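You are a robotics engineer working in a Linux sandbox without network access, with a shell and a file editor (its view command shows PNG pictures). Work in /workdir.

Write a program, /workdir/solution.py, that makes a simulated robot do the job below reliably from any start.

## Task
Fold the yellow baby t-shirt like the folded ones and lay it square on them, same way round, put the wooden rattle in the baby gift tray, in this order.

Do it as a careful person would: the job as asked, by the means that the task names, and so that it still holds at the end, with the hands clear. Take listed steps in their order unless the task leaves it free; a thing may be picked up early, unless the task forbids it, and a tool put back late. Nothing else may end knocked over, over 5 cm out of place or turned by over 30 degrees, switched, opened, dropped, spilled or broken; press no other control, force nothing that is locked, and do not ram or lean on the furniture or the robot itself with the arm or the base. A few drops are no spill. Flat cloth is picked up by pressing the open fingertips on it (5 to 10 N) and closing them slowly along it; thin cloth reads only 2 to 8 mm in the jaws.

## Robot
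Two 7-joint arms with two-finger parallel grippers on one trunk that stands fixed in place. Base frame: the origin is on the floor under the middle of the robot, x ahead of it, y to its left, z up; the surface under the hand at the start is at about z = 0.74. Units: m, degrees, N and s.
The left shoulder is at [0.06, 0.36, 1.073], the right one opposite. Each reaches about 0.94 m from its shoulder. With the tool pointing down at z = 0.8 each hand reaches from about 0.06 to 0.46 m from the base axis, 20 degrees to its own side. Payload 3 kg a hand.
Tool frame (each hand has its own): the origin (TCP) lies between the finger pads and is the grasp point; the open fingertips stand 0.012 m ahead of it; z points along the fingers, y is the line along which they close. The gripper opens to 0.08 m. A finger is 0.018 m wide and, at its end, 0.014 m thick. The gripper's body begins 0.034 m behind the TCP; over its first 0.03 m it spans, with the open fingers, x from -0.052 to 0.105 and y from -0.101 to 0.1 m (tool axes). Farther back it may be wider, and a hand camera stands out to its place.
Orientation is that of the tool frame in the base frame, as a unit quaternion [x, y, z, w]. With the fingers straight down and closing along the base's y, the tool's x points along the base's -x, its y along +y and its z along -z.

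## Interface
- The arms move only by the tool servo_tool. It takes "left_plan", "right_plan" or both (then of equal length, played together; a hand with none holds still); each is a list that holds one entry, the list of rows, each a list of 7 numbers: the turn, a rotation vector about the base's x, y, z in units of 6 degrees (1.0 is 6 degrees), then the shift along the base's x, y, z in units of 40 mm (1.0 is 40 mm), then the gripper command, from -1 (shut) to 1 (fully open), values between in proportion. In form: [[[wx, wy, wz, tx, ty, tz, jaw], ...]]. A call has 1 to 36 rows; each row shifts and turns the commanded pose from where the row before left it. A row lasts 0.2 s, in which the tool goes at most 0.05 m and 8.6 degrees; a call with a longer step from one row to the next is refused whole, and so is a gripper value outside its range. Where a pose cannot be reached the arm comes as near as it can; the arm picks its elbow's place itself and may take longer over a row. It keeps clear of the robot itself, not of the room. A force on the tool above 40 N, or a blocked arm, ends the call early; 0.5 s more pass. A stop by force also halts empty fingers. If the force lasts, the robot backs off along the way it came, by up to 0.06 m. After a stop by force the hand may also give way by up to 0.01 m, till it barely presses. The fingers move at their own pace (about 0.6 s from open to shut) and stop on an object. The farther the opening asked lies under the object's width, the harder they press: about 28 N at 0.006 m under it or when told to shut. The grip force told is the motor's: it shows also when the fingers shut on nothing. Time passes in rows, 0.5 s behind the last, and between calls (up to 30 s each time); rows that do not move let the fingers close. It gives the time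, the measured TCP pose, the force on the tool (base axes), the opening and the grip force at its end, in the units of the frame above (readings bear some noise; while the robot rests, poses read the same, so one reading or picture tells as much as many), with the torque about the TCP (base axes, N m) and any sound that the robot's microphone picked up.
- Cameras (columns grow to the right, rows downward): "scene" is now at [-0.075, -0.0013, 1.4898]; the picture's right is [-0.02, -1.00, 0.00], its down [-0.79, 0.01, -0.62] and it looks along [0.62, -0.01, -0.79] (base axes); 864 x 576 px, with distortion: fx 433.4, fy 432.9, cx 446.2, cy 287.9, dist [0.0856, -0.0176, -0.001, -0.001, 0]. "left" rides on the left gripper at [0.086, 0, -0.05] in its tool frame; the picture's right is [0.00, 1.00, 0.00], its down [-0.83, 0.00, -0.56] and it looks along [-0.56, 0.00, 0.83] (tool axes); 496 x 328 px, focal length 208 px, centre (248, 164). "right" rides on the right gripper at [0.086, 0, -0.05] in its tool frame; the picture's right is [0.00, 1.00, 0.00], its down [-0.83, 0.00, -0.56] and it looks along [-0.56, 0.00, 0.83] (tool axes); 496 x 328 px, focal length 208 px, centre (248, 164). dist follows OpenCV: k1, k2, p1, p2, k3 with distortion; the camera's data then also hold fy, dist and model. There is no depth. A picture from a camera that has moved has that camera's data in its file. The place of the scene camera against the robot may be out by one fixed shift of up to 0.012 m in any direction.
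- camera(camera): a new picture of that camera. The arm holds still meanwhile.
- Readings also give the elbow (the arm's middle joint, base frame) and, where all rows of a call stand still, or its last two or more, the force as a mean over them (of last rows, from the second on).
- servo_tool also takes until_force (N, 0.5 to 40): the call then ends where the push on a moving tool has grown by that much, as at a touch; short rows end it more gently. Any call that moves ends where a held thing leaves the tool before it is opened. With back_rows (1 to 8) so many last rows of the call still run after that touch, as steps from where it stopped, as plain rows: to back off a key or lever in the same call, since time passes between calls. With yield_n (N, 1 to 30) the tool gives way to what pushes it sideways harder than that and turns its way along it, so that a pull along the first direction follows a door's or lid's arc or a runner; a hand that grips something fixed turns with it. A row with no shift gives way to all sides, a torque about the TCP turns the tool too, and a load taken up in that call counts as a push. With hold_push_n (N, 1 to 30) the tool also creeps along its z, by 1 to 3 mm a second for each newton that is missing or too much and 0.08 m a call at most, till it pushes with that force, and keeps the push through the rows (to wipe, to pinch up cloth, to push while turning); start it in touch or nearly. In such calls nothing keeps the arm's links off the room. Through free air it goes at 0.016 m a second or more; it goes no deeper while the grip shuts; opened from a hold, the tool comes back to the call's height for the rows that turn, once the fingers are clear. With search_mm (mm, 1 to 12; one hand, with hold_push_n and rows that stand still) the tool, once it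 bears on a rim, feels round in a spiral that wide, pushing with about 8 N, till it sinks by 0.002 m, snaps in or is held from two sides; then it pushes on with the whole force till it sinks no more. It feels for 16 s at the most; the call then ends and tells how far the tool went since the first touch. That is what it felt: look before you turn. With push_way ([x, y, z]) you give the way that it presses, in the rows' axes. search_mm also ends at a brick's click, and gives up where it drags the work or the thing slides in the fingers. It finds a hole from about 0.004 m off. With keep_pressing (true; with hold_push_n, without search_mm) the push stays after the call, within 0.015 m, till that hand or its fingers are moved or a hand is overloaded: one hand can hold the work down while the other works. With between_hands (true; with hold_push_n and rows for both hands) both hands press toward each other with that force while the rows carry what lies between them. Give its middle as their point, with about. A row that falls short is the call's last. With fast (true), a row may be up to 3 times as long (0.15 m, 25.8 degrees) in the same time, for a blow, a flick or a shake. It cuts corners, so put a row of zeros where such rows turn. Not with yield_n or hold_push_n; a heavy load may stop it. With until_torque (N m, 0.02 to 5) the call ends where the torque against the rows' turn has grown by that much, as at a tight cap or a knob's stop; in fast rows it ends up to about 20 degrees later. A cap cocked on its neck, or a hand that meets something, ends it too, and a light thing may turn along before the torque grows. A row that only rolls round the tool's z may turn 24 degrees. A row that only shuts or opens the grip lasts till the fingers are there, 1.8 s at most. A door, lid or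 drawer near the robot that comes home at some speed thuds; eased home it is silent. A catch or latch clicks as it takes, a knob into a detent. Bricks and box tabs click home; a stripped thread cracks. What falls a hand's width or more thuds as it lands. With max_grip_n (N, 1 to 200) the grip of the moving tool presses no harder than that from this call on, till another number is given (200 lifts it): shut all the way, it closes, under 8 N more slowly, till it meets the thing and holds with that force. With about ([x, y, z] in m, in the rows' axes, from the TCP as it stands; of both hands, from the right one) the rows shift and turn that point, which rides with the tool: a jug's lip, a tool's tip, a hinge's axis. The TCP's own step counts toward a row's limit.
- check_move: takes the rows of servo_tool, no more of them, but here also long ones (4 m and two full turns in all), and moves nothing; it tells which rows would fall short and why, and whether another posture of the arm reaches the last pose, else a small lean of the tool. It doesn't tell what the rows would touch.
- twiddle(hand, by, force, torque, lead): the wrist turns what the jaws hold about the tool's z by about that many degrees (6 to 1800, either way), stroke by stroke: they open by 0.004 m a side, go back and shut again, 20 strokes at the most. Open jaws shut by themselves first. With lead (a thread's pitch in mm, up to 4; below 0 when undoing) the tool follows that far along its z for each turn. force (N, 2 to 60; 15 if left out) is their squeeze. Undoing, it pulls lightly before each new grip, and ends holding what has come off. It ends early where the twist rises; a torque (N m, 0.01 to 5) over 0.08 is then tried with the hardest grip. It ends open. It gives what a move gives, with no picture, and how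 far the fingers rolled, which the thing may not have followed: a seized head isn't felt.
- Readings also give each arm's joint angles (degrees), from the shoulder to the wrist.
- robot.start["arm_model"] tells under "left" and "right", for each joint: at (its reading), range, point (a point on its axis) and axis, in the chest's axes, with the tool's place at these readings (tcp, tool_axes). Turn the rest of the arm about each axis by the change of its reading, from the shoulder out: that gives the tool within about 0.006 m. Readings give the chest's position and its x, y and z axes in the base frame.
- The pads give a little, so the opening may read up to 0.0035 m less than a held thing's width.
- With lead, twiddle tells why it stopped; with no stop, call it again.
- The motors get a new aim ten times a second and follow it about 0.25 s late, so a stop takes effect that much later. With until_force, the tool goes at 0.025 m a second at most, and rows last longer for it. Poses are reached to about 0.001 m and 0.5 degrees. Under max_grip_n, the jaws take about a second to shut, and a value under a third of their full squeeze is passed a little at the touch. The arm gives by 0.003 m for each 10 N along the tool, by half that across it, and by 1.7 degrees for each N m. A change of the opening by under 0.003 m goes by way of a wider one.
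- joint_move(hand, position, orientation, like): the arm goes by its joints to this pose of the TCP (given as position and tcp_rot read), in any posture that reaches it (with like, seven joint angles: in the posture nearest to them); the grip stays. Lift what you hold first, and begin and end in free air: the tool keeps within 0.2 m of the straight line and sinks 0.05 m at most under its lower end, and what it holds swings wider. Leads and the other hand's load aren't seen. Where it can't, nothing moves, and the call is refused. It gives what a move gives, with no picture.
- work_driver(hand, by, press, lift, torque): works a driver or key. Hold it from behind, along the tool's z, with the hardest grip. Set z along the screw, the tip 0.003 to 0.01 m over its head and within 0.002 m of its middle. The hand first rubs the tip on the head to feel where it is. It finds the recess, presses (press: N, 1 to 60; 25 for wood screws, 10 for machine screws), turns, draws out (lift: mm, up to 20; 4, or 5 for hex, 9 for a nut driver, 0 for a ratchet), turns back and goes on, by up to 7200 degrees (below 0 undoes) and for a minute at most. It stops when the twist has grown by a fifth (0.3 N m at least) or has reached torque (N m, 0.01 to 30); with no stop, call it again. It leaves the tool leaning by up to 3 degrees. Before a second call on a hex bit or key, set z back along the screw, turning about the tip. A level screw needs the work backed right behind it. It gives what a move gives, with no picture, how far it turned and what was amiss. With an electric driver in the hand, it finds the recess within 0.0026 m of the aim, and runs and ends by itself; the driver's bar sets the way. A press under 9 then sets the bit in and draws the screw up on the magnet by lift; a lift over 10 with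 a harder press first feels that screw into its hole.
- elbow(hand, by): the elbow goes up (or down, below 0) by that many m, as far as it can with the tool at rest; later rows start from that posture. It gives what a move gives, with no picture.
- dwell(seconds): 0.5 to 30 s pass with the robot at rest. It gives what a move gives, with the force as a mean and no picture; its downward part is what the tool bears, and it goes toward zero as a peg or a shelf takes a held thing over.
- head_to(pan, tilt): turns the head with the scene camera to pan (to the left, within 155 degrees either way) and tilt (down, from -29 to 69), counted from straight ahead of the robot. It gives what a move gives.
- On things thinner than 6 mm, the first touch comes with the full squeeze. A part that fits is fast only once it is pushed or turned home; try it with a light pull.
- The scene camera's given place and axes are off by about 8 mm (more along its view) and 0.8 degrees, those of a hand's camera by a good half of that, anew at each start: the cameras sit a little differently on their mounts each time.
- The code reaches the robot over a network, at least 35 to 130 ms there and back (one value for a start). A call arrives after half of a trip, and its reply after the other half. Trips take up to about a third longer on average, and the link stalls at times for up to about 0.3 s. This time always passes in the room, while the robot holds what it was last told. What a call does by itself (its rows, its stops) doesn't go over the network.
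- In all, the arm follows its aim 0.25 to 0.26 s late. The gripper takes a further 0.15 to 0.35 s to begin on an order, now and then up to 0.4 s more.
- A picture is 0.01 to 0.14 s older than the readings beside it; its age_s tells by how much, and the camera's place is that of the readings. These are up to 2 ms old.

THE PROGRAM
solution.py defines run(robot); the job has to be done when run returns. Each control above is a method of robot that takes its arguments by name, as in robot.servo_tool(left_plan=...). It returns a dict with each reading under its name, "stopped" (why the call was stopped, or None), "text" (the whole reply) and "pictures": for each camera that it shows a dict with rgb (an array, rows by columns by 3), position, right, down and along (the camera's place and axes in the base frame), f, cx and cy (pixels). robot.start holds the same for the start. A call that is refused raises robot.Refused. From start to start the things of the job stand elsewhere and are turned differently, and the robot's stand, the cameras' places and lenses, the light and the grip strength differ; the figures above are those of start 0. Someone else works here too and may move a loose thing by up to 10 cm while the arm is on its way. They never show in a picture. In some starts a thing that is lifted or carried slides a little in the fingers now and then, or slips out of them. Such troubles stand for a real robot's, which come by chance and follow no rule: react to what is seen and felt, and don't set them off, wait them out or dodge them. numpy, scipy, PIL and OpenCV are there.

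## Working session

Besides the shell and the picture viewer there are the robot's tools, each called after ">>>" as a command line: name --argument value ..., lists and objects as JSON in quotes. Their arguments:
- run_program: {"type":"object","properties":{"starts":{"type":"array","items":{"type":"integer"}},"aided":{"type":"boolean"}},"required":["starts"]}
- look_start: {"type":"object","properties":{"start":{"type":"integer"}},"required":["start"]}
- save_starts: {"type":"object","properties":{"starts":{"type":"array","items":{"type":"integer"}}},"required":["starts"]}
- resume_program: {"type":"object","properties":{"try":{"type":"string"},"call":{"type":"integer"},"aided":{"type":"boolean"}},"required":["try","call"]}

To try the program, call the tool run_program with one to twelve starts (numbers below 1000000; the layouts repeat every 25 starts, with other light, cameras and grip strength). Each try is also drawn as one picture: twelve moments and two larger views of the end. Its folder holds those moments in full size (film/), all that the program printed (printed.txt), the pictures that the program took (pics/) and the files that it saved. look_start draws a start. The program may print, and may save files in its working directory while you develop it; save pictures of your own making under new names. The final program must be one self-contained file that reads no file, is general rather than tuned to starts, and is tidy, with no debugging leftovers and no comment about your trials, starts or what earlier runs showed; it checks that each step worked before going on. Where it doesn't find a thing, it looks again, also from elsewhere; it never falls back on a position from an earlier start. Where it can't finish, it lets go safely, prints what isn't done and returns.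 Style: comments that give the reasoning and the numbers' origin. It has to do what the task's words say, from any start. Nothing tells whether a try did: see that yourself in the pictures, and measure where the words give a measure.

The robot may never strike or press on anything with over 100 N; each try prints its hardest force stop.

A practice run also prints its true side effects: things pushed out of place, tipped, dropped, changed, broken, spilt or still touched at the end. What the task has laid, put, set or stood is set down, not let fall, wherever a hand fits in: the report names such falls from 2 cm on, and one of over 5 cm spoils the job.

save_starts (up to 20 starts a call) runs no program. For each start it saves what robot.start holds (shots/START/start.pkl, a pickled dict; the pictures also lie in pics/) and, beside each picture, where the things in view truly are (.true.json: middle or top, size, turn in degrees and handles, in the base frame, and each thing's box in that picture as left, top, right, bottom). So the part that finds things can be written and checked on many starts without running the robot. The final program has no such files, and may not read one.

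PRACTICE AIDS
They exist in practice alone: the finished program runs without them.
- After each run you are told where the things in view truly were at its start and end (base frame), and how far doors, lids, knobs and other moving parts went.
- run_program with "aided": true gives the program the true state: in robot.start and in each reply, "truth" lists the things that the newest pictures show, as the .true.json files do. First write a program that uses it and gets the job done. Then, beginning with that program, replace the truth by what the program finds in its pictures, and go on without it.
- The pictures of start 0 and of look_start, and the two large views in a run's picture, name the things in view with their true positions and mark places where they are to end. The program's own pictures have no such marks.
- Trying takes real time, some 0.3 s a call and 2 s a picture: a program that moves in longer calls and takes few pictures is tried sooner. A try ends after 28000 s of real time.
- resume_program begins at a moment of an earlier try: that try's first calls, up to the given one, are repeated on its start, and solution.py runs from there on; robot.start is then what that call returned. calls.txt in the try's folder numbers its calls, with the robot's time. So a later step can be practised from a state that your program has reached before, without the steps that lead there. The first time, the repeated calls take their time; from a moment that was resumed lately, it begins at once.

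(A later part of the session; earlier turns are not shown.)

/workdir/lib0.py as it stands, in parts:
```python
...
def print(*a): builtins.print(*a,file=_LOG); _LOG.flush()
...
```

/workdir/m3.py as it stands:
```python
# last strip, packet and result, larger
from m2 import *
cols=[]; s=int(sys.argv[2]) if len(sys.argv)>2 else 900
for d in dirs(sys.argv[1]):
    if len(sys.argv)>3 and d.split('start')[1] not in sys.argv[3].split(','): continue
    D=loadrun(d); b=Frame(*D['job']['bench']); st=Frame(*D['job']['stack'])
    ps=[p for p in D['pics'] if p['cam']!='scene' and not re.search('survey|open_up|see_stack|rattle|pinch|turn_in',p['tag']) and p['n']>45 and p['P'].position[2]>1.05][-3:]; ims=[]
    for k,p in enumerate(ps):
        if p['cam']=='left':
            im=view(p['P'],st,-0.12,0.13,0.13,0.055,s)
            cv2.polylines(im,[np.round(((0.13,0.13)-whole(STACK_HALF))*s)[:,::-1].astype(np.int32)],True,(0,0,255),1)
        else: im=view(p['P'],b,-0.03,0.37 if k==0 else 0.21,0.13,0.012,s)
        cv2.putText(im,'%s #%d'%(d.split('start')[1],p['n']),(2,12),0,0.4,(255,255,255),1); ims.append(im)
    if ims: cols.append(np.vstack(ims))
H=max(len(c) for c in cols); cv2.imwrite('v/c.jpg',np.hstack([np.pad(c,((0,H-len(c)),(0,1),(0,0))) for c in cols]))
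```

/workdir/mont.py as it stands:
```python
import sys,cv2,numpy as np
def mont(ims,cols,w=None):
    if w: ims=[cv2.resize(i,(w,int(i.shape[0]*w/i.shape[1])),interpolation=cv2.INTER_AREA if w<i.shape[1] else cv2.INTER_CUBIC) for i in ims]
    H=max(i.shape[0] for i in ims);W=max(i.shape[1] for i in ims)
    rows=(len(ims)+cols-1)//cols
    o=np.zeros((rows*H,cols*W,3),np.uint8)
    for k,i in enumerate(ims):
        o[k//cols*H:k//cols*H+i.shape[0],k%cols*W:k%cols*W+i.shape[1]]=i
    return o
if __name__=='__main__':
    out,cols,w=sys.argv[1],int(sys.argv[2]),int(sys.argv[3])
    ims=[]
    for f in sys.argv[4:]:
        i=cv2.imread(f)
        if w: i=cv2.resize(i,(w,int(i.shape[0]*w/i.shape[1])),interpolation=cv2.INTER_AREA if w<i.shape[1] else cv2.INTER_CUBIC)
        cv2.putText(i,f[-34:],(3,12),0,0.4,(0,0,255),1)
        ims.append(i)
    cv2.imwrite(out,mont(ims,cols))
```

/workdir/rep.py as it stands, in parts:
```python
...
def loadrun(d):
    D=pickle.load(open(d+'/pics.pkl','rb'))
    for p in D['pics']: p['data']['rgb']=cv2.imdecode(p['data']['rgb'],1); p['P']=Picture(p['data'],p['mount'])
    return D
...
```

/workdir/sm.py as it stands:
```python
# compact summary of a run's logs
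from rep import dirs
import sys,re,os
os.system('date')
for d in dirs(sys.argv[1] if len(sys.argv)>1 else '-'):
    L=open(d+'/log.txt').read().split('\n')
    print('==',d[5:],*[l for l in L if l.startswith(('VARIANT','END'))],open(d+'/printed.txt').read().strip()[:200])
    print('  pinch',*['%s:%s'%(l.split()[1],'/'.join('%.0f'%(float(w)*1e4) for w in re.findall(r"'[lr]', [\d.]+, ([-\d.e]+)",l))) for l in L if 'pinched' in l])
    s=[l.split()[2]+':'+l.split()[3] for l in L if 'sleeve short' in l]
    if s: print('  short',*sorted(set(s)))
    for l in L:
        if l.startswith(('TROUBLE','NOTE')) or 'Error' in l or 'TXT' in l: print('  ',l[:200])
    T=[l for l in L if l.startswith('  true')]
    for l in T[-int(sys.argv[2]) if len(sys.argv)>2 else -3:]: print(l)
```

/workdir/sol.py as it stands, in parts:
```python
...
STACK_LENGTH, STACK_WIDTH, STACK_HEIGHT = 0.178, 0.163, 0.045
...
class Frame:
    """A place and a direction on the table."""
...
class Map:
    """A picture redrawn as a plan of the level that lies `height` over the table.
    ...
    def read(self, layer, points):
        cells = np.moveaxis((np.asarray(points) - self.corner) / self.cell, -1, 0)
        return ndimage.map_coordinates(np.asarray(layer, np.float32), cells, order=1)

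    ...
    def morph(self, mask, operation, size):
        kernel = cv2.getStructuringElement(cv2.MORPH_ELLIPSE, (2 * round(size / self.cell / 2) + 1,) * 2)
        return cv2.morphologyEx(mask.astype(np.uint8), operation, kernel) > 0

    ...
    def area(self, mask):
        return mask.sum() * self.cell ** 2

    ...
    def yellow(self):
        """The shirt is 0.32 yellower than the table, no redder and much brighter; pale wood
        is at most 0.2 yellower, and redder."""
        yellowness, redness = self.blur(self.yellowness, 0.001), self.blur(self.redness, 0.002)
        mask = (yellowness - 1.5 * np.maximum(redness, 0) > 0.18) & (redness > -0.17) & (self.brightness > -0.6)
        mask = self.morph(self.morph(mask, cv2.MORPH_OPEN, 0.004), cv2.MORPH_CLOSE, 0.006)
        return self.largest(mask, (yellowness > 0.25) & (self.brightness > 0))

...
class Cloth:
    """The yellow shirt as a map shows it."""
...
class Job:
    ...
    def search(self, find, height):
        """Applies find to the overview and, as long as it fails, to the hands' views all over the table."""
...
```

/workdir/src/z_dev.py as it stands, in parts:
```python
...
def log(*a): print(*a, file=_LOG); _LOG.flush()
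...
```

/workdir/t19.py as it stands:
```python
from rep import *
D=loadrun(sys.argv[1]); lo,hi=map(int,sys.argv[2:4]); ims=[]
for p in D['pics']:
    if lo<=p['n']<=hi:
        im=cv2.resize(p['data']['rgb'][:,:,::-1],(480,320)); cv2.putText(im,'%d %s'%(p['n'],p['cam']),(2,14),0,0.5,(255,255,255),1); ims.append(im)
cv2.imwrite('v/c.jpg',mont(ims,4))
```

>>> run_program --starts '[25,27,301,303,304,305,306,308,309,310,312,314]' --aided true

```text
start 25: the program ran to its end; ended at 385 s after 172 calls; force stops 0; side effects: none; picture: runs/048_start25/film.png
truly, at the start (base frame, m): yellow baby t-shirt middle [0.489, -0.143, 0.761], its own corners (two of the hem, then the upper outer ends) [[0.415, -0.211, 0.742], [0.467, -0.204, 0.761], [0.567, -0.237, 0.743], [0.467, -0.045, 0.741]], the middle of its top edge [0.569, -0.186, 0.748], 26% lying open; wooden rattle middle [0.734, 0.141, 0.76], turned -70.0 degrees; tray top [0.482, 0.197, 0.745], turned -91.0 degrees; long lavender rose middle [0.696, 0.368, 0.754], turned 180.0 degrees; folded baby t-shirt middle [0.537, 0.195, 0.775], turned -90.0 degrees; folded baby t-shirt middle [0.537, 0.194, 0.755], turned -91.0 degrees; short lavender rose middle [0.574, 0.412, 0.754], turned 0.0 degrees; long lavender rose middle [0.696, 0.457, 0.754], turned 180.0 degrees; baby gift tray middle [0.482, 0.197, 0.751], turned -91.0 degrees; short lavender rose middle [0.574, 0.502, 0.754], turned 0.0 degrees; short lavender rose middle [0.575, 0.562, 0.754], turned 0.0 degrees; handle peg middle [0.565, -0.531, 0.771], turned -90.0 degrees; short lavender rose middle [0.575, 0.622, 0.754], turned 0.0 degrees; peg block middle [0.565, -0.555, 0.757], turned -90.0 degrees; handle peg middle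 [0.565, -0.579, 0.771], turned -90.0 degrees
truly, at the end (base frame, m): yellow baby t-shirt middle [0.53, 0.196, 0.799], its own corners (two of the hem, then the upper outer ends) [[0.602, 0.231, 0.789], [0.6, 0.158, 0.791], [0.573, 0.211, 0.796], [0.566, 0.162, 0.803]], the middle of its top edge [0.616, 0.188, 0.788], 28% lying open; wooden rattle middle [0.734, 0.141, 0.76], turned -70.0 degrees; tray top [0.482, 0.197, 0.745], turned -91.0 degrees; handle peg middle [0.565, -0.531, 0.771], turned -90.0 degrees; handle peg middle [0.565, -0.579, 0.771], turned -90.0 degrees; long lavender rose middle [0.696, 0.457, 0.754], turned 180.0 degrees; peg block middle [0.565, -0.555, 0.757], turned -90.0 degrees; long lavender rose middle [0.696, 0.368, 0.754], turned 180.0 degrees; eight-sided vase middle [0.55, 0.74, 0.84], turned -68.0 degrees; short divider middle [0.675, -0.555, 0.768], turned 0.0 degrees; short lavender rose middle [0.574, 0.502, 0.754], turned 0.0 degrees; short lavender rose middle [0.575, 0.562, 0.754], turned 0.0 degrees; short lavender rose middle [0.574, 0.412, 0.754], turned 0.0 degrees; stem grid middle [0.392, 0.74, 0.774], turned -68.0 degrees; short lavender rose middle [0.575, 0.622, 0.754], turned 0.0 degrees; long divider middle [0.75, -0.519, 0.768], turned 0.0 degrees
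Not done: the shirt is not folded and stacked, and the rattle is not in the tray (the shirt has been moved).

start 27: the program ran to its end; ended at 390 s after 177 calls; force stops 0; side effects: none; picture: runs/048_start27/film.png
truly, at the start (base frame, m): yellow baby t-shirt middle [0.453, 0.011, 0.761], its own corners (two of the hem, then the upper outer ends) [[0.389, -0.066, 0.742], [0.44, -0.053, 0.761], [0.544, -0.071, 0.743], [0.418, 0.105, 0.741]], the middle of its top edge [0.539, -0.02, 0.748], 26% lying open; wooden rattle middle [0.784, 0.337, 0.76], turned -87.0 degrees; tray top [0.482, 0.29, 0.745], turned -82.0 degrees; folded baby t-shirt middle [0.536, 0.296, 0.775], turned -81.0 degrees; folded baby t-shirt middle [0.538, 0.302, 0.755], turned -82.0 degrees; long lavender rose middle [0.646, 0.518, 0.754], turned 180.0 degrees; short lavender rose middle [0.524, 0.562, 0.754], turned 0.0 degrees; baby gift tray middle [0.482, 0.29, 0.751], turned -82.0 degrees; long lavender rose middle [0.646, 0.607, 0.754], turned 180.0 degrees; short lavender rose middle [0.524, 0.652, 0.754], turned 0.0 degrees; short lavender rose middle [0.524, 0.712, 0.754], turned 0.0 degrees; handle peg middle [0.515, -0.381, 0.771], turned -90.0 degrees
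truly, at the end (base frame, m): yellow baby t-shirt middle [0.53, 0.289, 0.801], its own corners (two of the hem, then the upper outer ends) [[0.597, 0.339, 0.791], [0.593, 0.251, 0.793], [0.562, 0.334, 0.811], [0.568, 0.244, 0.808]], the middle of its top edge [0.62, 0.285, 0.787], 26% lying open; wooden rattle middle [0.784, 0.337, 0.76], turned -87.0 degrees; tray top [0.482, 0.29, 0.745], turned -82.0 degrees; handle peg middle [0.515, -0.429, 0.771], turned -90.0 degrees; long lavender rose middle [0.646, 0.518, 0.754], turned 180.0 degrees; handle peg middle [0.515, -0.381, 0.771], turned -90.0 degrees; peg block middle [0.515, -0.405, 0.757], turned -90.0 degrees; long lavender rose middle [0.646, 0.607, 0.754], turned 180.0 degrees; short lavender rose middle [0.524, 0.562, 0.754], turned 0.0 degrees; short divider middle [0.625, -0.405, 0.768], turned 0.0 degrees; folded baby t-shirt middle [0.536, 0.296, 0.775], turned -81.0 degrees; folded baby t-shirt middle [0.538, 0.302, 0.755], turned -82.0 degrees; short lavender rose middle [0.524, 0.652, 0.754], turned 0.0 degrees; baby gift tray middle [0.482, 0.29, 0.751], turned -82.0 degrees; short divider middle [0.7, -0.441, 0.768], turned 0.0 degrees; long divider middle [0.7, -0.369, 0.768], turned 0.0 degrees
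Not done: the shirt is not folded and stacked, and the rattle is not in the tray (the shirt has been moved).

start 301: the program ran to its end; ended at 283 s after 135 calls; force stops 0; side effects: none; picture: runs/048_start301/film.png
truly, at the start (base frame, m): yellow baby t-shirt middle [0.587, -0.08, 0.761], its own corners (two of the hem, then the upper outer ends) [[0.524, -0.158, 0.742], [0.575, -0.144, 0.761], [0.679, -0.161, 0.743], [0.551, 0.013, 0.741]], the middle of its top edge [0.673, -0.111, 0.748], 27% lying open; wooden rattle middle [0.831, 0.087, 0.76], turned 116.0 degrees; tray top [0.583, 0.189, 0.745], turned -97.0 degrees; folded baby t-shirt middle [0.637, 0.181, 0.775], turned -96.0 degrees; baby gift tray middle [0.583, 0.189, 0.751], turned -97.0 degrees; folded baby t-shirt middle [0.637, 0.176, 0.755], turned -97.0 degrees; long lavender rose middle [0.796, 0.368, 0.754], turned 180.0 degrees; long lavender rose middle [0.796, 0.457, 0.754], turned 180.0 degrees; short lavender rose middle [0.674, 0.412, 0.754], turned 0.0 degrees
truly, at the end (base frame, m): yellow baby t-shirt middle [0.631, 0.182, 0.8], its own corners (two of the hem, then the upper outer ends) [[0.706, 0.237, 0.791], [0.672, 0.151, 0.804], [0.691, 0.194, 0.795], [0.662, 0.147, 0.804]], the middle of its top edge [0.728, 0.169, 0.786], 30% lying open; wooden rattle middle [0.459, 0.222, 0.765], turned 82.0 degrees; tray top [0.583, 0.189, 0.745], turned -97.0 degrees; handle peg middle [0.665, -0.531, 0.771], turned -90.0 degrees; handle peg middle [0.665, -0.579, 0.771], turned -90.0 degrees; long lavender rose middle [0.796, 0.457, 0.754], turned 180.0 degrees; peg block middle [0.665, -0.555, 0.757], turned -90.0 degrees; stem grid middle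 [0.492, 0.74, 0.774], turned -68.0 degrees; long lavender rose middle [0.796, 0.368, 0.754], turned 180.0 degrees; eight-sided vase middle [0.65, 0.74, 0.84], turned -68.0 degrees; short lavender rose middle [0.674, 0.502, 0.754], turned 0.0 degrees; short divider middle [0.775, -0.555, 0.768], turned 0.0 degrees; short lavender rose middle [0.675, 0.562, 0.754], turned 0.0 degrees; short lavender rose middle [0.674, 0.412, 0.754], turned 0.0 degrees; short lavender rose middle [0.675, 0.622, 0.754], turned 0.0 degrees; baby gift tray middle [0.583, 0.189, 0.751], turned -97.0 degrees

start 303: the program ran to its end; ended at 278 s after 140 calls; force stops 0; side effects: none; picture: runs/048_start303/film.png
truly, at the start (base frame, m): yellow baby t-shirt middle [0.539, -0.177, 0.761], its own corners (two of the hem, then the upper outer ends) [[0.479, -0.258, 0.742], [0.529, -0.241, 0.761], [0.634, -0.255, 0.743], [0.499, -0.085, 0.741]], the middle of its top edge [0.626, -0.204, 0.748], 27% lying open; wooden rattle middle [0.826, 0.136, 0.76], turned 147.0 degrees; tray top [0.482, 0.084, 0.745], turned -96.0 degrees; long lavender rose middle [0.696, 0.268, 0.754], turned 180.0 degrees; short lavender rose middle [0.574, 0.312, 0.754], turned 0.0 degrees; folded baby t-shirt middle [0.536, 0.077, 0.775], turned -95.0 degrees; long lavender rose middle [0.696, 0.357, 0.754], turned 180.0 degrees; folded baby t-shirt middle [0.536, 0.073, 0.755], turned -96.0 degrees; short lavender rose middle [0.574, 0.402, 0.754], turned 0.0 degrees; baby gift tray middle [0.482, 0.084, 0.751], turned -96.0 degrees; short lavender rose middle [0.574, 0.462, 0.754], turned 0.0 degrees; short lavender rose middle [0.575, 0.522, 0.754], turned 0.0 degrees;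 handle peg middle [0.565, -0.631, 0.771], turned -90.0 degrees; long divider middle [0.75, -0.619, 0.768], turned 0.0 degrees; short divider middle [0.675, -0.655, 0.768], turned 0.0 degrees; peg block middle [0.565, -0.655, 0.757], turned -90.0 degrees
truly, at the end (base frame, m): yellow baby t-shirt middle [0.529, 0.074, 0.797], its own corners (two of the hem, then the upper outer ends) [[0.619, 0.121, 0.791], [0.591, -0.017, 0.792], [0.568, 0.097, 0.799], [0.548, 0.032, 0.794]], the middle of its top edge [0.617, 0.053, 0.787], 30% lying open; wooden rattle middle [0.361, 0.112, 0.765], turned 84.0 degrees; tray top [0.482, 0.084, 0.745], turned -96.0 degrees; eight-sided vase middle [0.55, 0.64, 0.84], turned -68.0 degrees; handle peg middle [0.565, -0.631, 0.771], turned -90.0 degrees; stem grid middle [0.392, 0.64, 0.774], turned -68.0 degrees; long lavender rose middle [0.696, 0.357, 0.754], turned 180.0 degrees; handle peg middle [0.565, -0.679, 0.771], turned -90.0 degrees; peg block middle [0.565, -0.655, 0.757], turned -90.0 degrees; short lavender rose middle [0.575, 0.522, 0.754], turned 0.0 degrees; short lavender rose middle [0.574, 0.462, 0.754], turned 0.0 degrees; short lavender rose middle [0.574, 0.402, 0.754], turned 0.0 degrees; long lavender rose middle [0.696, 0.268, 0.754], turned 180.0 degrees; short divider middle [0.675, -0.655, 0.768], turned 0.0 degrees; short lavender rose middle [0.574, 0.312, 0.754], turned 0.0 degrees; long divider middle [0.75, -0.619, 0.768], turned 0.0 degrees

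start 304: the program ran to its end; ended at 306 s after 152 calls; force stops 0; side effects: none; picture: runs/048_start304/film.png
truly, at the start (base frame, m): yellow baby t-shirt middle [0.494, -0.116, 0.761], its own corners (two of the hem, then the upper outer ends) [[0.41, -0.171, 0.742], [0.463, -0.173, 0.761], [0.556, -0.222, 0.743], [0.49, -0.016, 0.741]], the middle of its top edge [0.567, -0.172, 0.748], 27% lying open; wooden rattle middle [0.783, 0.171, 0.76], turned 179.0 degrees; tray top [0.476, 0.18, 0.745], turned -86.0 degrees; folded baby t-shirt middle [0.531, 0.182, 0.775], turned -86.0 degrees; long lavender rose middle [0.696, 0.368, 0.754], turned 180.0 degrees; folded baby t-shirt middle [0.533, 0.185, 0.755], turned -87.0 degrees; baby gift tray middle [0.476, 0.18, 0.751], turned -86.0 degrees; long lavender rose middle [0.696, 0.457, 0.754], turned 180.0 degrees; short lavender rose middle [0.574, 0.412, 0.754], turned 0.0 degrees; short lavender rose middle [0.574, 0.502, 0.754], turned 0.0 degrees; handle peg middle [0.565, -0.531, 0.771], turned -90.0 degrees; short lavender rose middle [0.575, 0.562, 0.754], turned 0.0 degrees
truly, at the end (base frame, m): yellow baby t-shirt middle [0.519, 0.184, 0.801], its own corners (two of the hem, then the upper outer ends) [[0.598, 0.222, 0.794], [0.58, 0.163, 0.799], [0.555, 0.23, 0.809], [0.561, 0.146, 0.808]], the middle of its top edge [0.603, 0.189, 0.789], 26% lying open; wooden rattle middle [0.352, 0.179, 0.765], turned 94.0 degrees; handle peg middle [0.565, -0.531, 0.771], turned -90.0 degrees; handle peg middle [0.565, -0.579, 0.771], turned -90.0 degrees; long lavender rose middle [0.696, 0.457, 0.754], turned 180.0 degrees; peg block middle [0.565, -0.555, 0.757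], turned -90.0 degrees; long lavender rose middle [0.696, 0.368, 0.754], turned 180.0 degrees; eight-sided vase middle [0.55, 0.74, 0.84], turned -68.0 degrees; short divider middle [0.675, -0.555, 0.768], turned 0.0 degrees; short lavender rose middle [0.574, 0.502, 0.754], turned 0.0 degrees; short lavender rose middle [0.575, 0.562, 0.754], turned 0.0 degrees; short lavender rose middle [0.574, 0.412, 0.754], turned 0.0 degrees; stem grid middle [0.392, 0.74, 0.774], turned -68.0 degrees; short lavender rose middle [0.575, 0.622, 0.754], turned 0.0 degrees; long divider middle [0.75, -0.519, 0.768], turned 0.0 degrees; short divider middle [0.75, -0.591, 0.768], turned 0.0 degrees

start 305: the program ran to its end; ended at 305 s after 147 calls; force stops 0; side effects: none; picture: runs/048_start305/film.png
truly, at the start (base frame, m): yellow baby t-shirt middle [0.516, -0.098, 0.762], its own corners (two of the hem, then the upper outer ends) [[0.433, -0.16, 0.742], [0.488, -0.157, 0.76], [0.585, -0.201, 0.743], [0.505, 0.001, 0.755]], the middle of its top edge [0.591, -0.153, 0.749], 26% lying open; wooden rattle middle [0.8, 0.051, 0.76], turned 61.0 degrees; tray top [0.47, 0.103, 0.745], turned -70.0 degrees; folded baby t-shirt middle [0.522, 0.121, 0.775], turned -69.0 degrees; short lavender rose middle [0.524, 0.362, 0.754], turned 0.0 degrees; long lavender rose middle [0.646, 0.318, 0.754], turned 180.0 degrees; folded baby t-shirt middle [0.522, 0.127, 0.755], turned -70.0 degrees; long lavender rose middle [0.646, 0.407, 0.754], turned 180.0 degrees; baby gift tray middle [0.47, 0.103, 0.751], turned -70.0 degrees; short lavender rose middle [0.524, 0.452, 0.754], turned 0.0 degrees; handle peg middle [0.515, -0.581, 0.771], turned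 -90.0 degrees; short lavender rose middle [0.525, 0.512, 0.754], turned 0.0 degrees; peg block middle [0.515, -0.605, 0.757], turned -90.0 degrees; handle peg middle [0.515, -0.629, 0.771], turned -90.0 degrees; short divider middle [0.625, -0.605, 0.768], turned 0.0 degrees
truly, at the end (base frame, m): yellow baby t-shirt middle [0.506, 0.121, 0.797], its own corners (two of the hem, then the upper outer ends) [[0.556, 0.197, 0.794], [0.612, 0.07, 0.799], [0.521, 0.16, 0.796], [0.544, 0.095, 0.79]], the middle of its top edge [0.584, 0.164, 0.791], 28% lying open; wooden rattle middle [0.35, 0.07, 0.765], turned 113.0 degrees; handle peg middle [0.515, -0.581, 0.771], turned -90.0 degrees; eight-sided vase middle [0.5, 0.69, 0.84], turned -68.0 degrees; handle peg middle [0.515, -0.629, 0.771], turned -90.0 degrees; long lavender rose middle [0.646, 0.407, 0.754], turned 180.0 degrees; peg block middle [0.515, -0.605, 0.757], turned -90.0 degrees; short lavender rose middle [0.525, 0.512, 0.754], turned 0.0 degrees; short lavender rose middle [0.524, 0.452, 0.754], turned 0.0 degrees; short lavender rose middle [0.525, 0.572, 0.754], turned 0.0 degrees; short divider middle [0.625, -0.605, 0.768], turned 0.0 degrees; long lavender rose middle [0.646, 0.318, 0.754], turned 180.0 degrees; stem grid middle [0.342, 0.69, 0.774], turned -68.0 degrees; short lavender rose middle [0.524, 0.362, 0.754], turned 0.0 degrees; long divider middle [0.7, -0.569, 0.768], turned 0.0 degrees; short divider middle [0.7, -0.641, 0.768], turned 0.0 degrees

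start 306: the program ran to its end; ended at 348 s after 164 calls; force stops 0; side effects: none; picture: runs/048_start306/film.png
truly, at the start (base frame, m): yellow baby t-shirt middle [0.467, -0.231, 0.761], its own corners (two of the hem, then the upper outer ends) [[0.44, -0.328, 0.742], [0.481, -0.295, 0.761], [0.583, -0.27, 0.743], [0.397, -0.16, 0.741]], the middle of its top edge [0.558, -0.226, 0.748], 27% lying open; wooden rattle middle [0.739, 0.199, 0.76], turned 69.0 degrees; tray top [0.463, 0.083, 0.745], turned -86.0 degrees; long lavender rose middle [0.646, 0.318, 0.754], turned 180.0 degrees; folded baby t-shirt middle [0.518, 0.085, 0.775], turned -86.0 degrees; long lavender rose middle [0.646, 0.407, 0.754], turned 180.0 degrees; folded baby t-shirt middle [0.52, 0.088, 0.755], turned -87.0 degrees; short lavender rose middle [0.524, 0.362, 0.754], turned 0.0 degrees; baby gift tray middle [0.463, 0.083, 0.751], turned -86.0 degrees; short lavender rose middle [0.524, 0.452, 0.754], turned 0.0 degrees; short lavender rose middle [0.524, 0.512, 0.754], turned 0.0 degrees; short lavender rose middle [0.524, 0.572, 0.754], turned 0.0 degrees
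truly, at the end (base frame, m): yellow baby t-shirt middle [0.506, 0.087, 0.8], its own corners (two of the hem, then the upper outer ends) [[0.583, 0.136, 0.788], [0.581, 0.069, 0.794], [0.545, 0.109, 0.798], [0.538, 0.045, 0.794]], the middle of its top edge [0.588, 0.093, 0.789], 25% lying open; wooden rattle middle [0.341, 0.084, 0.765], turned 94.0 degrees; handle peg middle [0.515, -0.581, 0.771], turned -90.0 degrees; eight-sided vase middle [0.5, 0.69, 0.84], turned -67.0 degrees; handle peg middle [0.515, -0.629, 0.771], turned -90.0 degrees; long lavender rose middle [0.646, 0.407, 0.754], turned 180.0 degrees; peg block middle [0.515, -0.605, 0.757], turned -90.0 degrees; short lavender rose middle [0.524, 0.512, 0.754], turned 0.0 degrees; short lavender rose middle [0.524, 0.452, 0.754], turned 0.0 degrees; short lavender rose middle [0.524, 0.572, 0.754], turned 0.0 degrees; long lavender rose middle [0.646, 0.318, 0.754], turned 180.0 degrees; short divider middle [0.625, -0.605, 0.768], turned 0.0 degrees; stem grid middle [0.342, 0.69, 0.774], turned -67.0 degrees; short lavender rose middle [0.524, 0.362, 0.754], turned 0.0 degrees; long divider middle [0.7, -0.569, 0.768], turned 0.0 degrees; short divider middle [0.7, -0.641, 0.768], turned 0.0 degrees

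start 308: the program ran to its end; ended at 314 s after 147 calls; force stops 0; side effects: none; picture: runs/048_start308/film.png
truly, at the start (base frame, m): yellow baby t-shirt middle [0.508, -0.05, 0.761], its own corners (two of the hem, then the upper outer ends) [[0.429, -0.112, 0.742], [0.481, -0.11, 0.761], [0.579, -0.151, 0.743], [0.496, 0.049, 0.741]], the middle of its top edge [0.585, -0.101, 0.748], 27% lying open; wooden rattle middle [0.76, 0.211, 0.76], turned -73.0 degrees; tray top [0.44, 0.212, 0.745], turned -104.0 degrees; folded baby t-shirt middle [0.493, 0.197, 0.775], turned -103.0 degrees; folded baby t-shirt middle [0.492, 0.189, 0.755], turned -104.0 degrees; baby gift tray middle [0.44, 0.212, 0.751], turned -104.0 degrees; long lavender rose middle [0.646, 0.418, 0.754], turned 180.0 degrees; short lavender rose middle [0.524, 0.462, 0.754], turned 0.0 degrees; long lavender rose middle [0.646, 0.507, 0.754], turned 180.0 degrees; handle peg middle [0.515, -0.481, 0.771], turned -90.0 degrees
truly, at the end (base frame, m): yellow baby t-shirt middle [0.481, 0.201, 0.799], its own corners (two of the hem, then the upper outer ends) [[0.56, 0.216, 0.796], [0.543, 0.161, 0.802], [0.53, 0.231, 0.813], [0.496, 0.149, 0.796]], the middle of its top edge [0.565, 0.178, 0.791], 25% lying open; wooden rattle middle [0.319, 0.238, 0.765], turned -103.0 degrees; handle peg middle [0.515, -0.481, 0.771], turned -90.0 degrees; handle peg middle [0.515, -0.529, 0.771], turned -90.0 degrees; long lavender rose middle [0.646, 0.507, 0.754], turned 180.0 degrees; peg block middle [0.515, -0.505, 0.757], turned -90.0 degrees; long lavender rose middle [0.646, 0.418, 0.754], turned 180.0 degrees; short divider middle [0.625, -0.505, 0.768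], turned 0.0 degrees; short lavender rose middle [0.524, 0.462, 0.754], turned 0.0 degrees; short lavender rose middle [0.525, 0.552, 0.754], turned 0.0 degrees; short lavender rose middle [0.525, 0.612, 0.754], turned 0.0 degrees; long divider middle [0.7, -0.469, 0.768], turned 0.0 degrees; short divider middle [0.7, -0.541, 0.768], turned 0.0 degrees; eight-sided vase middle [0.5, 0.79, 0.84], turned -68.0 degrees; short lavender rose middle [0.525, 0.672, 0.754], turned 0.0 degrees; divider stand middle [0.7, -0.505, 0.749], turned 0.0 degrees

start 309: the program ran to its end; ended at 314 s after 149 calls; force stops 0; side effects: none; picture: runs/048_start309/film.png
truly, at the start (base frame, m): yellow baby t-shirt middle [0.462, -0.128, 0.761], its own corners (two of the hem, then the upper outer ends) [[0.383, -0.191, 0.742], [0.436, -0.188, 0.761], [0.534, -0.228, 0.743], [0.447, -0.03, 0.741]], the middle of its top edge [0.539, -0.177, 0.748], 27% lying open; wooden rattle middle [0.735, 0.072, 0.76], turned 179.0 degrees; tray top [0.423, 0.119, 0.745], turned -91.0 degrees; folded baby t-shirt middle [0.477, 0.116, 0.775], turned -91.0 degrees; folded baby t-shirt middle [0.477, 0.116, 0.755], turned -92.0 degrees; baby gift tray middle [0.423, 0.119, 0.751], turned -91.0 degrees; long lavender rose middle [0.646, 0.318, 0.754], turned 180.0 degrees; short lavender rose middle [0.524, 0.362, 0.754], turned 0.0 degrees; long lavender rose middle [0.646, 0.407, 0.754], turned 180.0 degrees
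truly, at the end (base frame, m): yellow baby t-shirt middle [0.458, 0.119, 0.798], its own corners (two of the hem, then the upper outer ends) [[0.529, 0.177, 0.793], [0.526, 0.054, 0.793], [0.49, 0.148, 0.795], [0.472, 0.073, 0.803]], the middle of its top edge [0.554, 0.126, 0.787], 29% lying open; wooden rattle middle [0.297, 0.13, 0.765], turned 89.0 degrees; handle peg middle [0.515, -0.581, 0.771], turned -90.0 degrees; eight-sided vase middle [0.5, 0.69, 0.84], turned -68.0 degrees; handle peg middle [0.515, -0.629, 0.771], turned -90.0 degrees; long lavender rose middle [0.646, 0.407, 0.754], turned 180.0 degrees; peg block middle [0.515, -0.605, 0.757], turned -90.0 degrees; short lavender rose middle [0.525, 0.512, 0.754], turned 0.0 degrees; short lavender rose middle [0.524, 0.452, 0.754], turned 0.0 degrees; short lavender rose middle [0.525, 0.572, 0.754], turned 0.0 degrees; long lavender rose middle [0.646, 0.318, 0.754], turned 180.0 degrees; short divider middle [0.625, -0.605, 0.768], turned 0.0 degrees; stem grid middle [0.342, 0.69, 0.774], turned -68.0 degrees; short lavender rose middle [0.524, 0.362, 0.754], turned 0.0 degrees; long divider middle [0.7, -0.569, 0.768], turned 0.0 degrees; short divider middle [0.7, -0.641, 0.768], turned 0.0 degrees

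start 310: the program ran to its end; ended at 302 s after 147 calls; force stops 0; side effects: none; picture: runs/048_start310/film.png
truly, at the start (base frame, m): yellow baby t-shirt middle [0.424, -0.129, 0.761], its own corners (two of the hem, then the upper outer ends) [[0.362, -0.208, 0.742], [0.413, -0.193, 0.761], [0.517, -0.209, 0.743], [0.387, -0.036, 0.741]], the middle of its top edge [0.51, -0.159, 0.748], 27% lying open; wooden rattle middle [0.777, 0.127, 0.76], turned 122.0 degrees; tray top [0.492, 0.13, 0.745], turned -93.0 degrees; folded baby t-shirt middle [0.546, 0.126, 0.775], turned -92.0 degrees; long lavender rose middle [0.646, 0.318, 0.754], turned 180.0 degrees; short lavender rose middle [0.524, 0.362, 0.754], turned 0.0 degrees; folded baby t-shirt middle [0.546, 0.124, 0.755], turned -93.0 degrees; baby gift tray middle [0.492, 0.13, 0.751], turned -93.0 degrees; long lavender rose middle [0.646, 0.407, 0.754], turned 180.0 degrees; short lavender rose middle [0.524, 0.452, 0.754], turned 0.0 degrees; handle peg middle [0.515, -0.581, 0.771], turned -90.0 degrees; short lavender rose middle [0.525, 0.512, 0.754], turned 0.0 degrees; peg block middle [0.515, -0.605, 0.757], turned -90.0 degrees; handle peg middle [0.515, -0.629, 0.771], turned -90.0 degrees; short lavender rose middle [0.525, 0.572, 0.754], turned 0.0 degrees; short divider middle [0.625, -0.605, 0.768], turned 0.0 degrees
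truly, at the end (base frame, m): yellow baby t-shirt middle [0.541, 0.123, 0.802], its own corners (two of the hem, then the upper outer ends) [[0.603, 0.17, 0.792], [0.604, 0.072, 0.793], [0.575, 0.173, 0.809], [0.591, 0.102, 0.8]], the middle of its top edge [0.621, 0.101, 0.787], 26% lying open; wooden rattle middle [0.369, 0.148, 0.765], turned 85.0 degrees; tray top [0.492, 0.13, 0.745], turned -93.0 degrees; handle peg middle [0.515, -0.581, 0.771], turned -90.0 degrees; eight-sided vase middle [0.5, 0.69, 0.84], turned -68.0 degrees; handle peg middle [0.515, -0.629, 0.771], turned -90.0 degrees; long lavender rose middle [0.646, 0.407, 0.754], turned 180.0 degrees; peg block middle [0.515, -0.605, 0.757], turned -90.0 degrees; short lavender rose middle [0.525, 0.512, 0.754], turned 0.0 degrees; short lavender rose middle [0.524, 0.452, 0.754], turned 0.0 degrees; short lavender rose middle [0.525, 0.572, 0.754], turned 0.0 degrees; long lavender rose middle [0.646, 0.318, 0.754], turned 180.0 degrees; short divider middle [0.625, -0.605, 0.768], turned 0.0 degrees; stem grid middle [0.342, 0.69, 0.774], turned -68.0 degrees; short lavender rose middle [0.524, 0.362, 0.754], turned 0.0 degrees; long divider middle [0.7, -0.569, 0.768], turned 0.0 degrees

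start 312: the program ran to its end; ended at 320 s after 153 calls; force stops 0; side effects: none; picture: runs/048_start312/film.png
truly, at the start (base frame, m): yellow baby t-shirt middle [0.488, -0.172, 0.761], its own corners (two of the hem, then the upper outer ends) [[0.456, -0.266, 0.742], [0.499, -0.236, 0.761], [0.603, -0.217, 0.743], [0.423, -0.096, 0.741]], the middle of its top edge [0.58, -0.171, 0.748], 26% lying open; wooden rattle middle [0.757, 0.217, 0.76], turned -159.0 degrees; tray top [0.454, 0.138, 0.745], turned -98.0 degrees; folded baby t-shirt middle [0.508, 0.129, 0.775], turned -98.0 degrees; folded baby t-shirt middle [0.508, 0.123, 0.755], turned -99.0 degrees; baby gift tray middle [0.454, 0.138, 0.751], turned -98.0 degrees; long lavender rose middle [0.646, 0.368, 0.754], turned 180.0 degrees; short lavender rose middle [0.524, 0.412, 0.754], turned 0.0 degrees; long lavender rose middle [0.646, 0.457, 0.754], turned 180.0 degrees
truly, at the end (base frame, m): yellow baby t-shirt middle [0.503, 0.129, 0.799], its own corners (two of the hem, then the upper outer ends) [[0.578, 0.143, 0.793], [0.564, 0.083, 0.792], [0.549, 0.16, 0.803], [0.534, 0.09, 0.803]], the middle of its top edge [0.588, 0.101, 0.787], 27% lying open; wooden rattle middle [0.332, 0.163, 0.765], turned 83.0 degrees; tray top [0.454, 0.138, 0.745], turned -98.0 degrees; handle peg middle [0.515, -0.531, 0.771], turned -90.0 degrees; handle peg middle [0.515, -0.579, 0.771], turned -90.0 degrees; long lavender rose middle [0.646, 0.457, 0.754], turned 180.0 degrees; peg block middle [0.515, -0.555, 0.757], turned -90.0 degrees; long lavender rose middle [0.646, 0.368, 0.754], turned 180.0 degrees; short lavender rose middle [0.524, 0.502, 0.754],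 turned 0.0 degrees; short divider middle [0.625, -0.555, 0.768], turned 0.0 degrees; eight-sided vase middle [0.5, 0.74, 0.84], turned -68.0 degrees; short lavender rose middle [0.525, 0.562, 0.754], turned 0.0 degrees; short lavender rose middle [0.524, 0.412, 0.754], turned 0.0 degrees; short lavender rose middle [0.525, 0.622, 0.754], turned 0.0 degrees; long divider middle [0.7, -0.519, 0.768], turned 0.0 degrees; short divider middle [0.7, -0.591, 0.768], turned 0.0 degrees

start 314: the program ran to its end; ended at 271 s after 136 calls; force stops 0; side effects: none; picture: runs/048_start314/film.png
truly, at the start (base frame, m): yellow baby t-shirt middle [0.444, -0.172, 0.761], its own corners (two of the hem, then the upper outer ends) [[0.381, -0.25, 0.742], [0.432, -0.236, 0.761], [0.536, -0.253, 0.743], [0.408, -0.078, 0.741]], the middle of its top edge [0.53, -0.203, 0.748], 26% lying open; wooden rattle middle [0.758, 0.138, 0.76], turned -142.0 degrees; tray top [0.468, 0.117, 0.745], turned -91.0 degrees; folded baby t-shirt middle [0.523, 0.115, 0.775], turned -90.0 degrees; long lavender rose middle [0.696, 0.318, 0.754], turned 180.0 degrees; folded baby t-shirt middle [0.523, 0.114, 0.755], turned -91.0 degrees; baby gift tray middle [0.468, 0.117, 0.751], turned -91.0 degrees; long lavender rose middle [0.696, 0.407, 0.754], turned 180.0 degrees; short lavender rose middle [0.574, 0.362, 0.754], turned 0.0 degrees; handle peg middle [0.565, -0.581, 0.771], turned -90.0 degrees; short lavender rose middle [0.574, 0.452, 0.754], turned 0.0 degrees; peg block middle [0.565, -0.605, 0.757], turned -90.0 degrees; handle peg middle [0.565, -0.629, 0.771], turned -90.0 degrees; short lavender rose middle [0.574, 0.512, 0.754], turned 0.0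 degrees; short divider middle [0.675, -0.605, 0.768], turned 0.0 degrees
truly, at the end (base frame, m): yellow baby t-shirt middle [0.517, 0.109, 0.798], its own corners (two of the hem, then the upper outer ends) [[0.605, 0.144, 0.791], [0.59, 0.038, 0.791], [0.546, 0.138, 0.798], [0.552, 0.075, 0.791]], the middle of its top edge [0.603, 0.097, 0.787], 27% lying open; wooden rattle middle [0.343, 0.125, 0.765], turned 90.0 degrees; tray top [0.468, 0.117, 0.745], turned -91.0 degrees; handle peg middle [0.565, -0.581, 0.771], turned -90.0 degrees; eight-sided vase middle [0.55, 0.69, 0.84], turned -67.0 degrees; handle peg middle [0.565, -0.629, 0.771], turned -90.0 degrees; long lavender rose middle [0.696, 0.407, 0.754], turned 180.0 degrees; peg block middle [0.565, -0.605, 0.757], turned -90.0 degrees; stem grid middle [0.392, 0.69, 0.774], turned -67.0 degrees; long lavender rose middle [0.696, 0.318, 0.754], turned 180.0 degrees; short lavender rose middle [0.574, 0.512, 0.754], turned 0.0 degrees; short lavender rose middle [0.574, 0.452, 0.754], turned 0.0 degrees; short lavender rose middle [0.574, 0.572, 0.754], turned 0.0 degrees; short divider middle [0.675, -0.605, 0.768], turned 0.0 degrees; short lavender rose middle [0.574, 0.362, 0.754], turned 0.0 degrees; long divider middle [0.75, -0.569, 0.768], turned 0.0 degrees
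```

```bash
cd /workdir && python3 sm.py 048 1 | grep -v "^  true" | cut -c1-250; python3 m3.py 048 720 301,303,304,305,306,308,309,310,312,314; cp v/c.jpg v/a.jpg; python3 t19.py runs/048_start25 122 135
```

```text
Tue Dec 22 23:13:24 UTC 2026
== 048_start25 VARIANT 0 END 172 real 873 Not done: the shirt is not folded and stacked, and the rattle is not in the tray (the shirt has been moved).
  pinch 33:43/44 49:52/64 63:43 73:39 87:36/32 110:70/70 133:397 145:398 157:400 169:399
   TROUBLE 121  forced
   TROUBLE 133 open_up/shake_out/pinch the shirt has been moved
   TROUBLE 145 open_up/shake_out/pinch the shirt has been moved
   TROUBLE 157 open_up/shake_out/pinch the shirt has been moved
   TROUBLE 169 open_up/shake_out/pinch the shirt has been moved
== 048_start27 VARIANT 2 END 176 real 897 Not done: the shirt is not folded and stacked, and the rattle is not in the tray (the shirt has been moved).
  pinch 33:37/43 49:43/33 68:42 78:39 91:52/70 113:62/72 135:401 148:405 160:406 173:398
  short 58:-1
   TROUBLE 123  forced
   TROUBLE 129  joint_move was refused: it found no way there; nothing moved
   TROUBLE 135 open_up/shake_out/pinch the shirt has been moved
   TROUBLE 148 open_up/shake_out/pinch the shirt has been moved
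   TROUBLE 160 open_up/shake_out/pinch the shirt has been moved
   TROUBLE 173 open_up/shake_out/pinch the shirt has been moved
== 048_start301 VARIANT -125 END 135 real 791 
  pinch 33:49/39 49:60/27 63:34 74:37 87:54/58 110:77/60
== 048_start303 VARIANT -125 END 140 real 830 
  pinch 34:41/42 50:28/33 69:50 80:32 94:37/42 115:75/62
  short 59:-1
== 048_start304 VARIANT -125 END 152 real 893 
  pinch 33:43/44 49:51/35 68:36 78:33 88:42 102:44/31 125:72/56
  short 58:1
== 048_start305 VARIANT -125 END 147 real 945 
  pinch 33:25/43 49:52/32 68:21 79:40 92:36/60 122:86/57
  short 58:-1
== 048_start306 VARIANT -125 END 164 real 1000 
  pinch 33:50/44 49:43/34 64:53/49 83:44 94:45 104:39 117:48/65 139:85/78
  short 58:1 73:1
== 048_start308 VARIANT -125 END 147 real 882 
  pinch 33:42/44 49:44/33 64:35 74:59 84:30 97:50/62 120:78/74
== 048_start309 VARIANT -125 END 149 real 918 
  pinch 33:40/41 49:70/27 68:29 79:28 92:63/47 122:78/53
  short 58:1
== 048_start310 VARIANT -125 END 147 real 920 
  pinch 33:58/37 49:62/25 64:52 75:47 85:42 98:37/32 121:64/87
== 048_start312 VARIANT -125 END 153 real 881 
  pinch 33:39/41 49:45/37 70:47 80:45 90:38 103:52/39 126:63/90
  short 59:1
== 048_start314 VARIANT -125 END 136 real 820 
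  pinch 33:42/44 49:70/30 63:55 74:32 87:59/31 110:63/67
```

View /workdir/v/a.jpg

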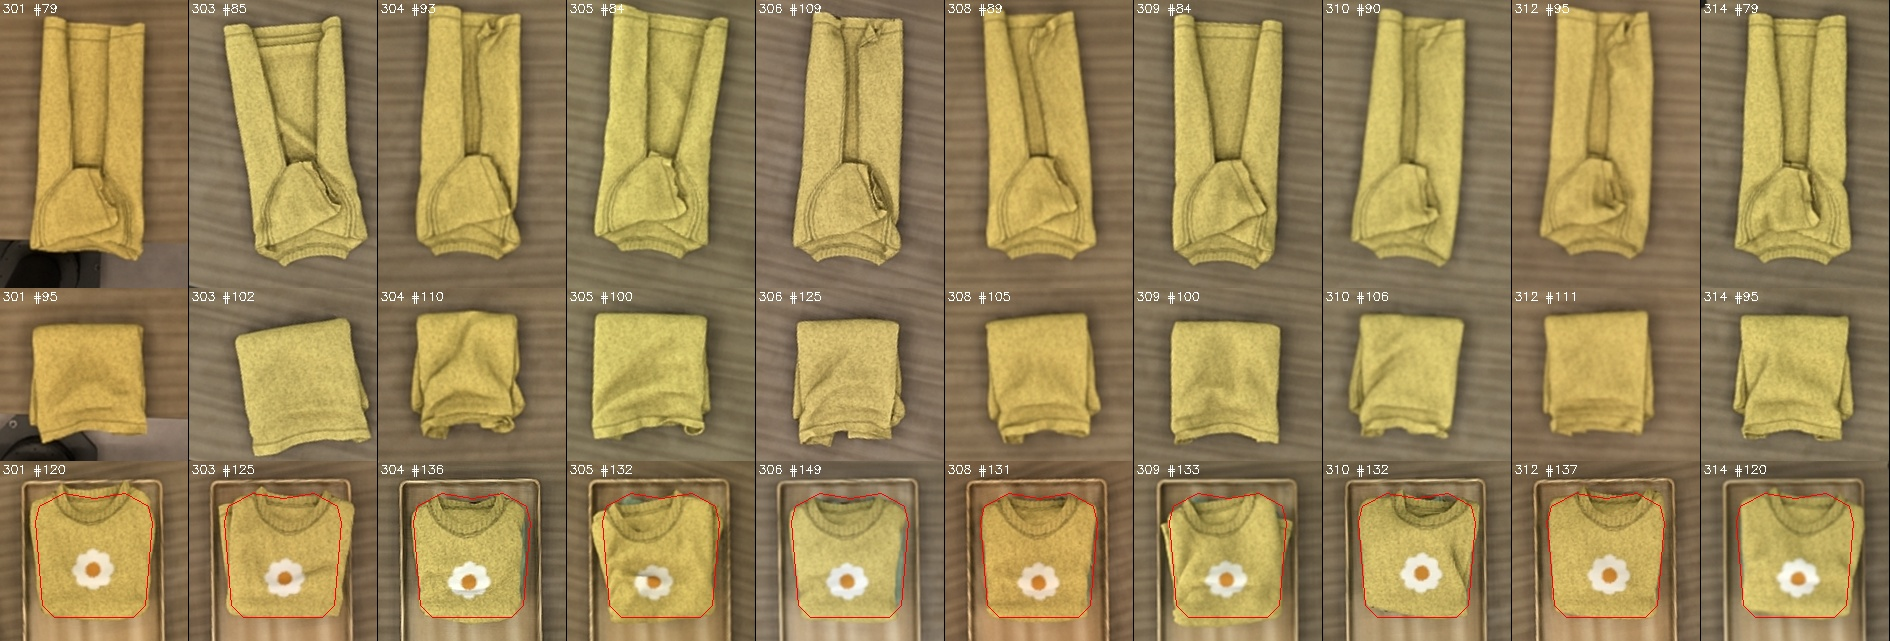

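View /workdir/v/c.jpg

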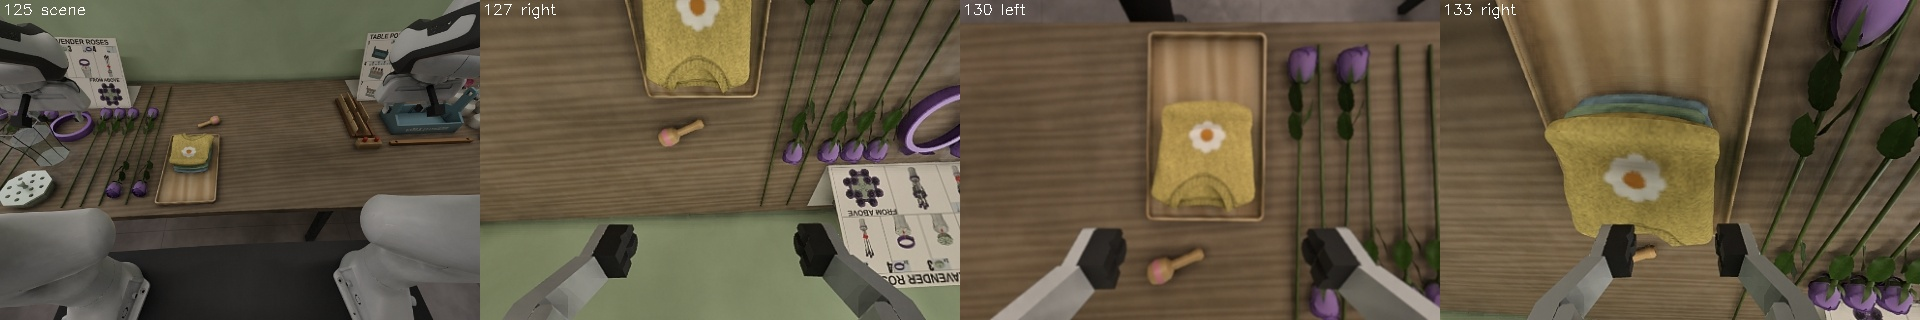

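```bash
cd /workdir && cat > t22.py <<'E'
from rep import *
D=loadrun('runs/048_start25'); st=Frame(*D['job']['stack']); P={p['n']:p['P'] for p in D['pics']}
c=Cloth(Map(P[130],STACK_HEIGHT+0.013,st.origin,0.3))
wr=[Map(p['P'],0.008,p['P'].position,0.3).wood for p in D['pics'] if p['cam']=='right' and p['tag'].endswith('see_shirt')][-1]
print(c.plan.wood,wr)
import re
l=[l for l in open('runs/048_start25/log.txt') if l.startswith('   . 132')][0]; print(l)
place=np.array([float(x) for x in re.search(r'r \[(.*?)\]',l).group(1).split()])[:2]
ims=[]
for w in (c.plan.wood,wr):
    plan=Map(P[133],c.plan.height,place,0.07,0.002,w)
    was,now=c.plan.read(c.mask,plan.points)>0.5,plan.yellow()
    sure=plan.morph(was,cv2.MORPH_ERODE,0.016)|plan.morph(~was,cv2.MORPH_ERODE,0.03); sure&=plan.valid&(plan.brightness>-0.6)
    print(plan.area(sure&(was!=now)))
    ims.append(np.hstack([was,now,sure&(was!=now)]))
cv2.imwrite('v/c.jpg',cv2.resize(np.vstack(ims).astype(np.uint8)*255,None,fx=3,fy=3,interpolation=0))
E
python3 t22.py
```

```text
[97.37598  78.32129  57.117188] [111.89844  95.18652  71.36719]
   . 132 t 282.5 shake_out/pinch | r [0.475 0.239 0.899] F[1.2, 0.1, -0.2] w0.0397 g0.1 q[35, 49, 30, 76, -26, 65, 69]

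0.0026639999999999997
0.002652
```

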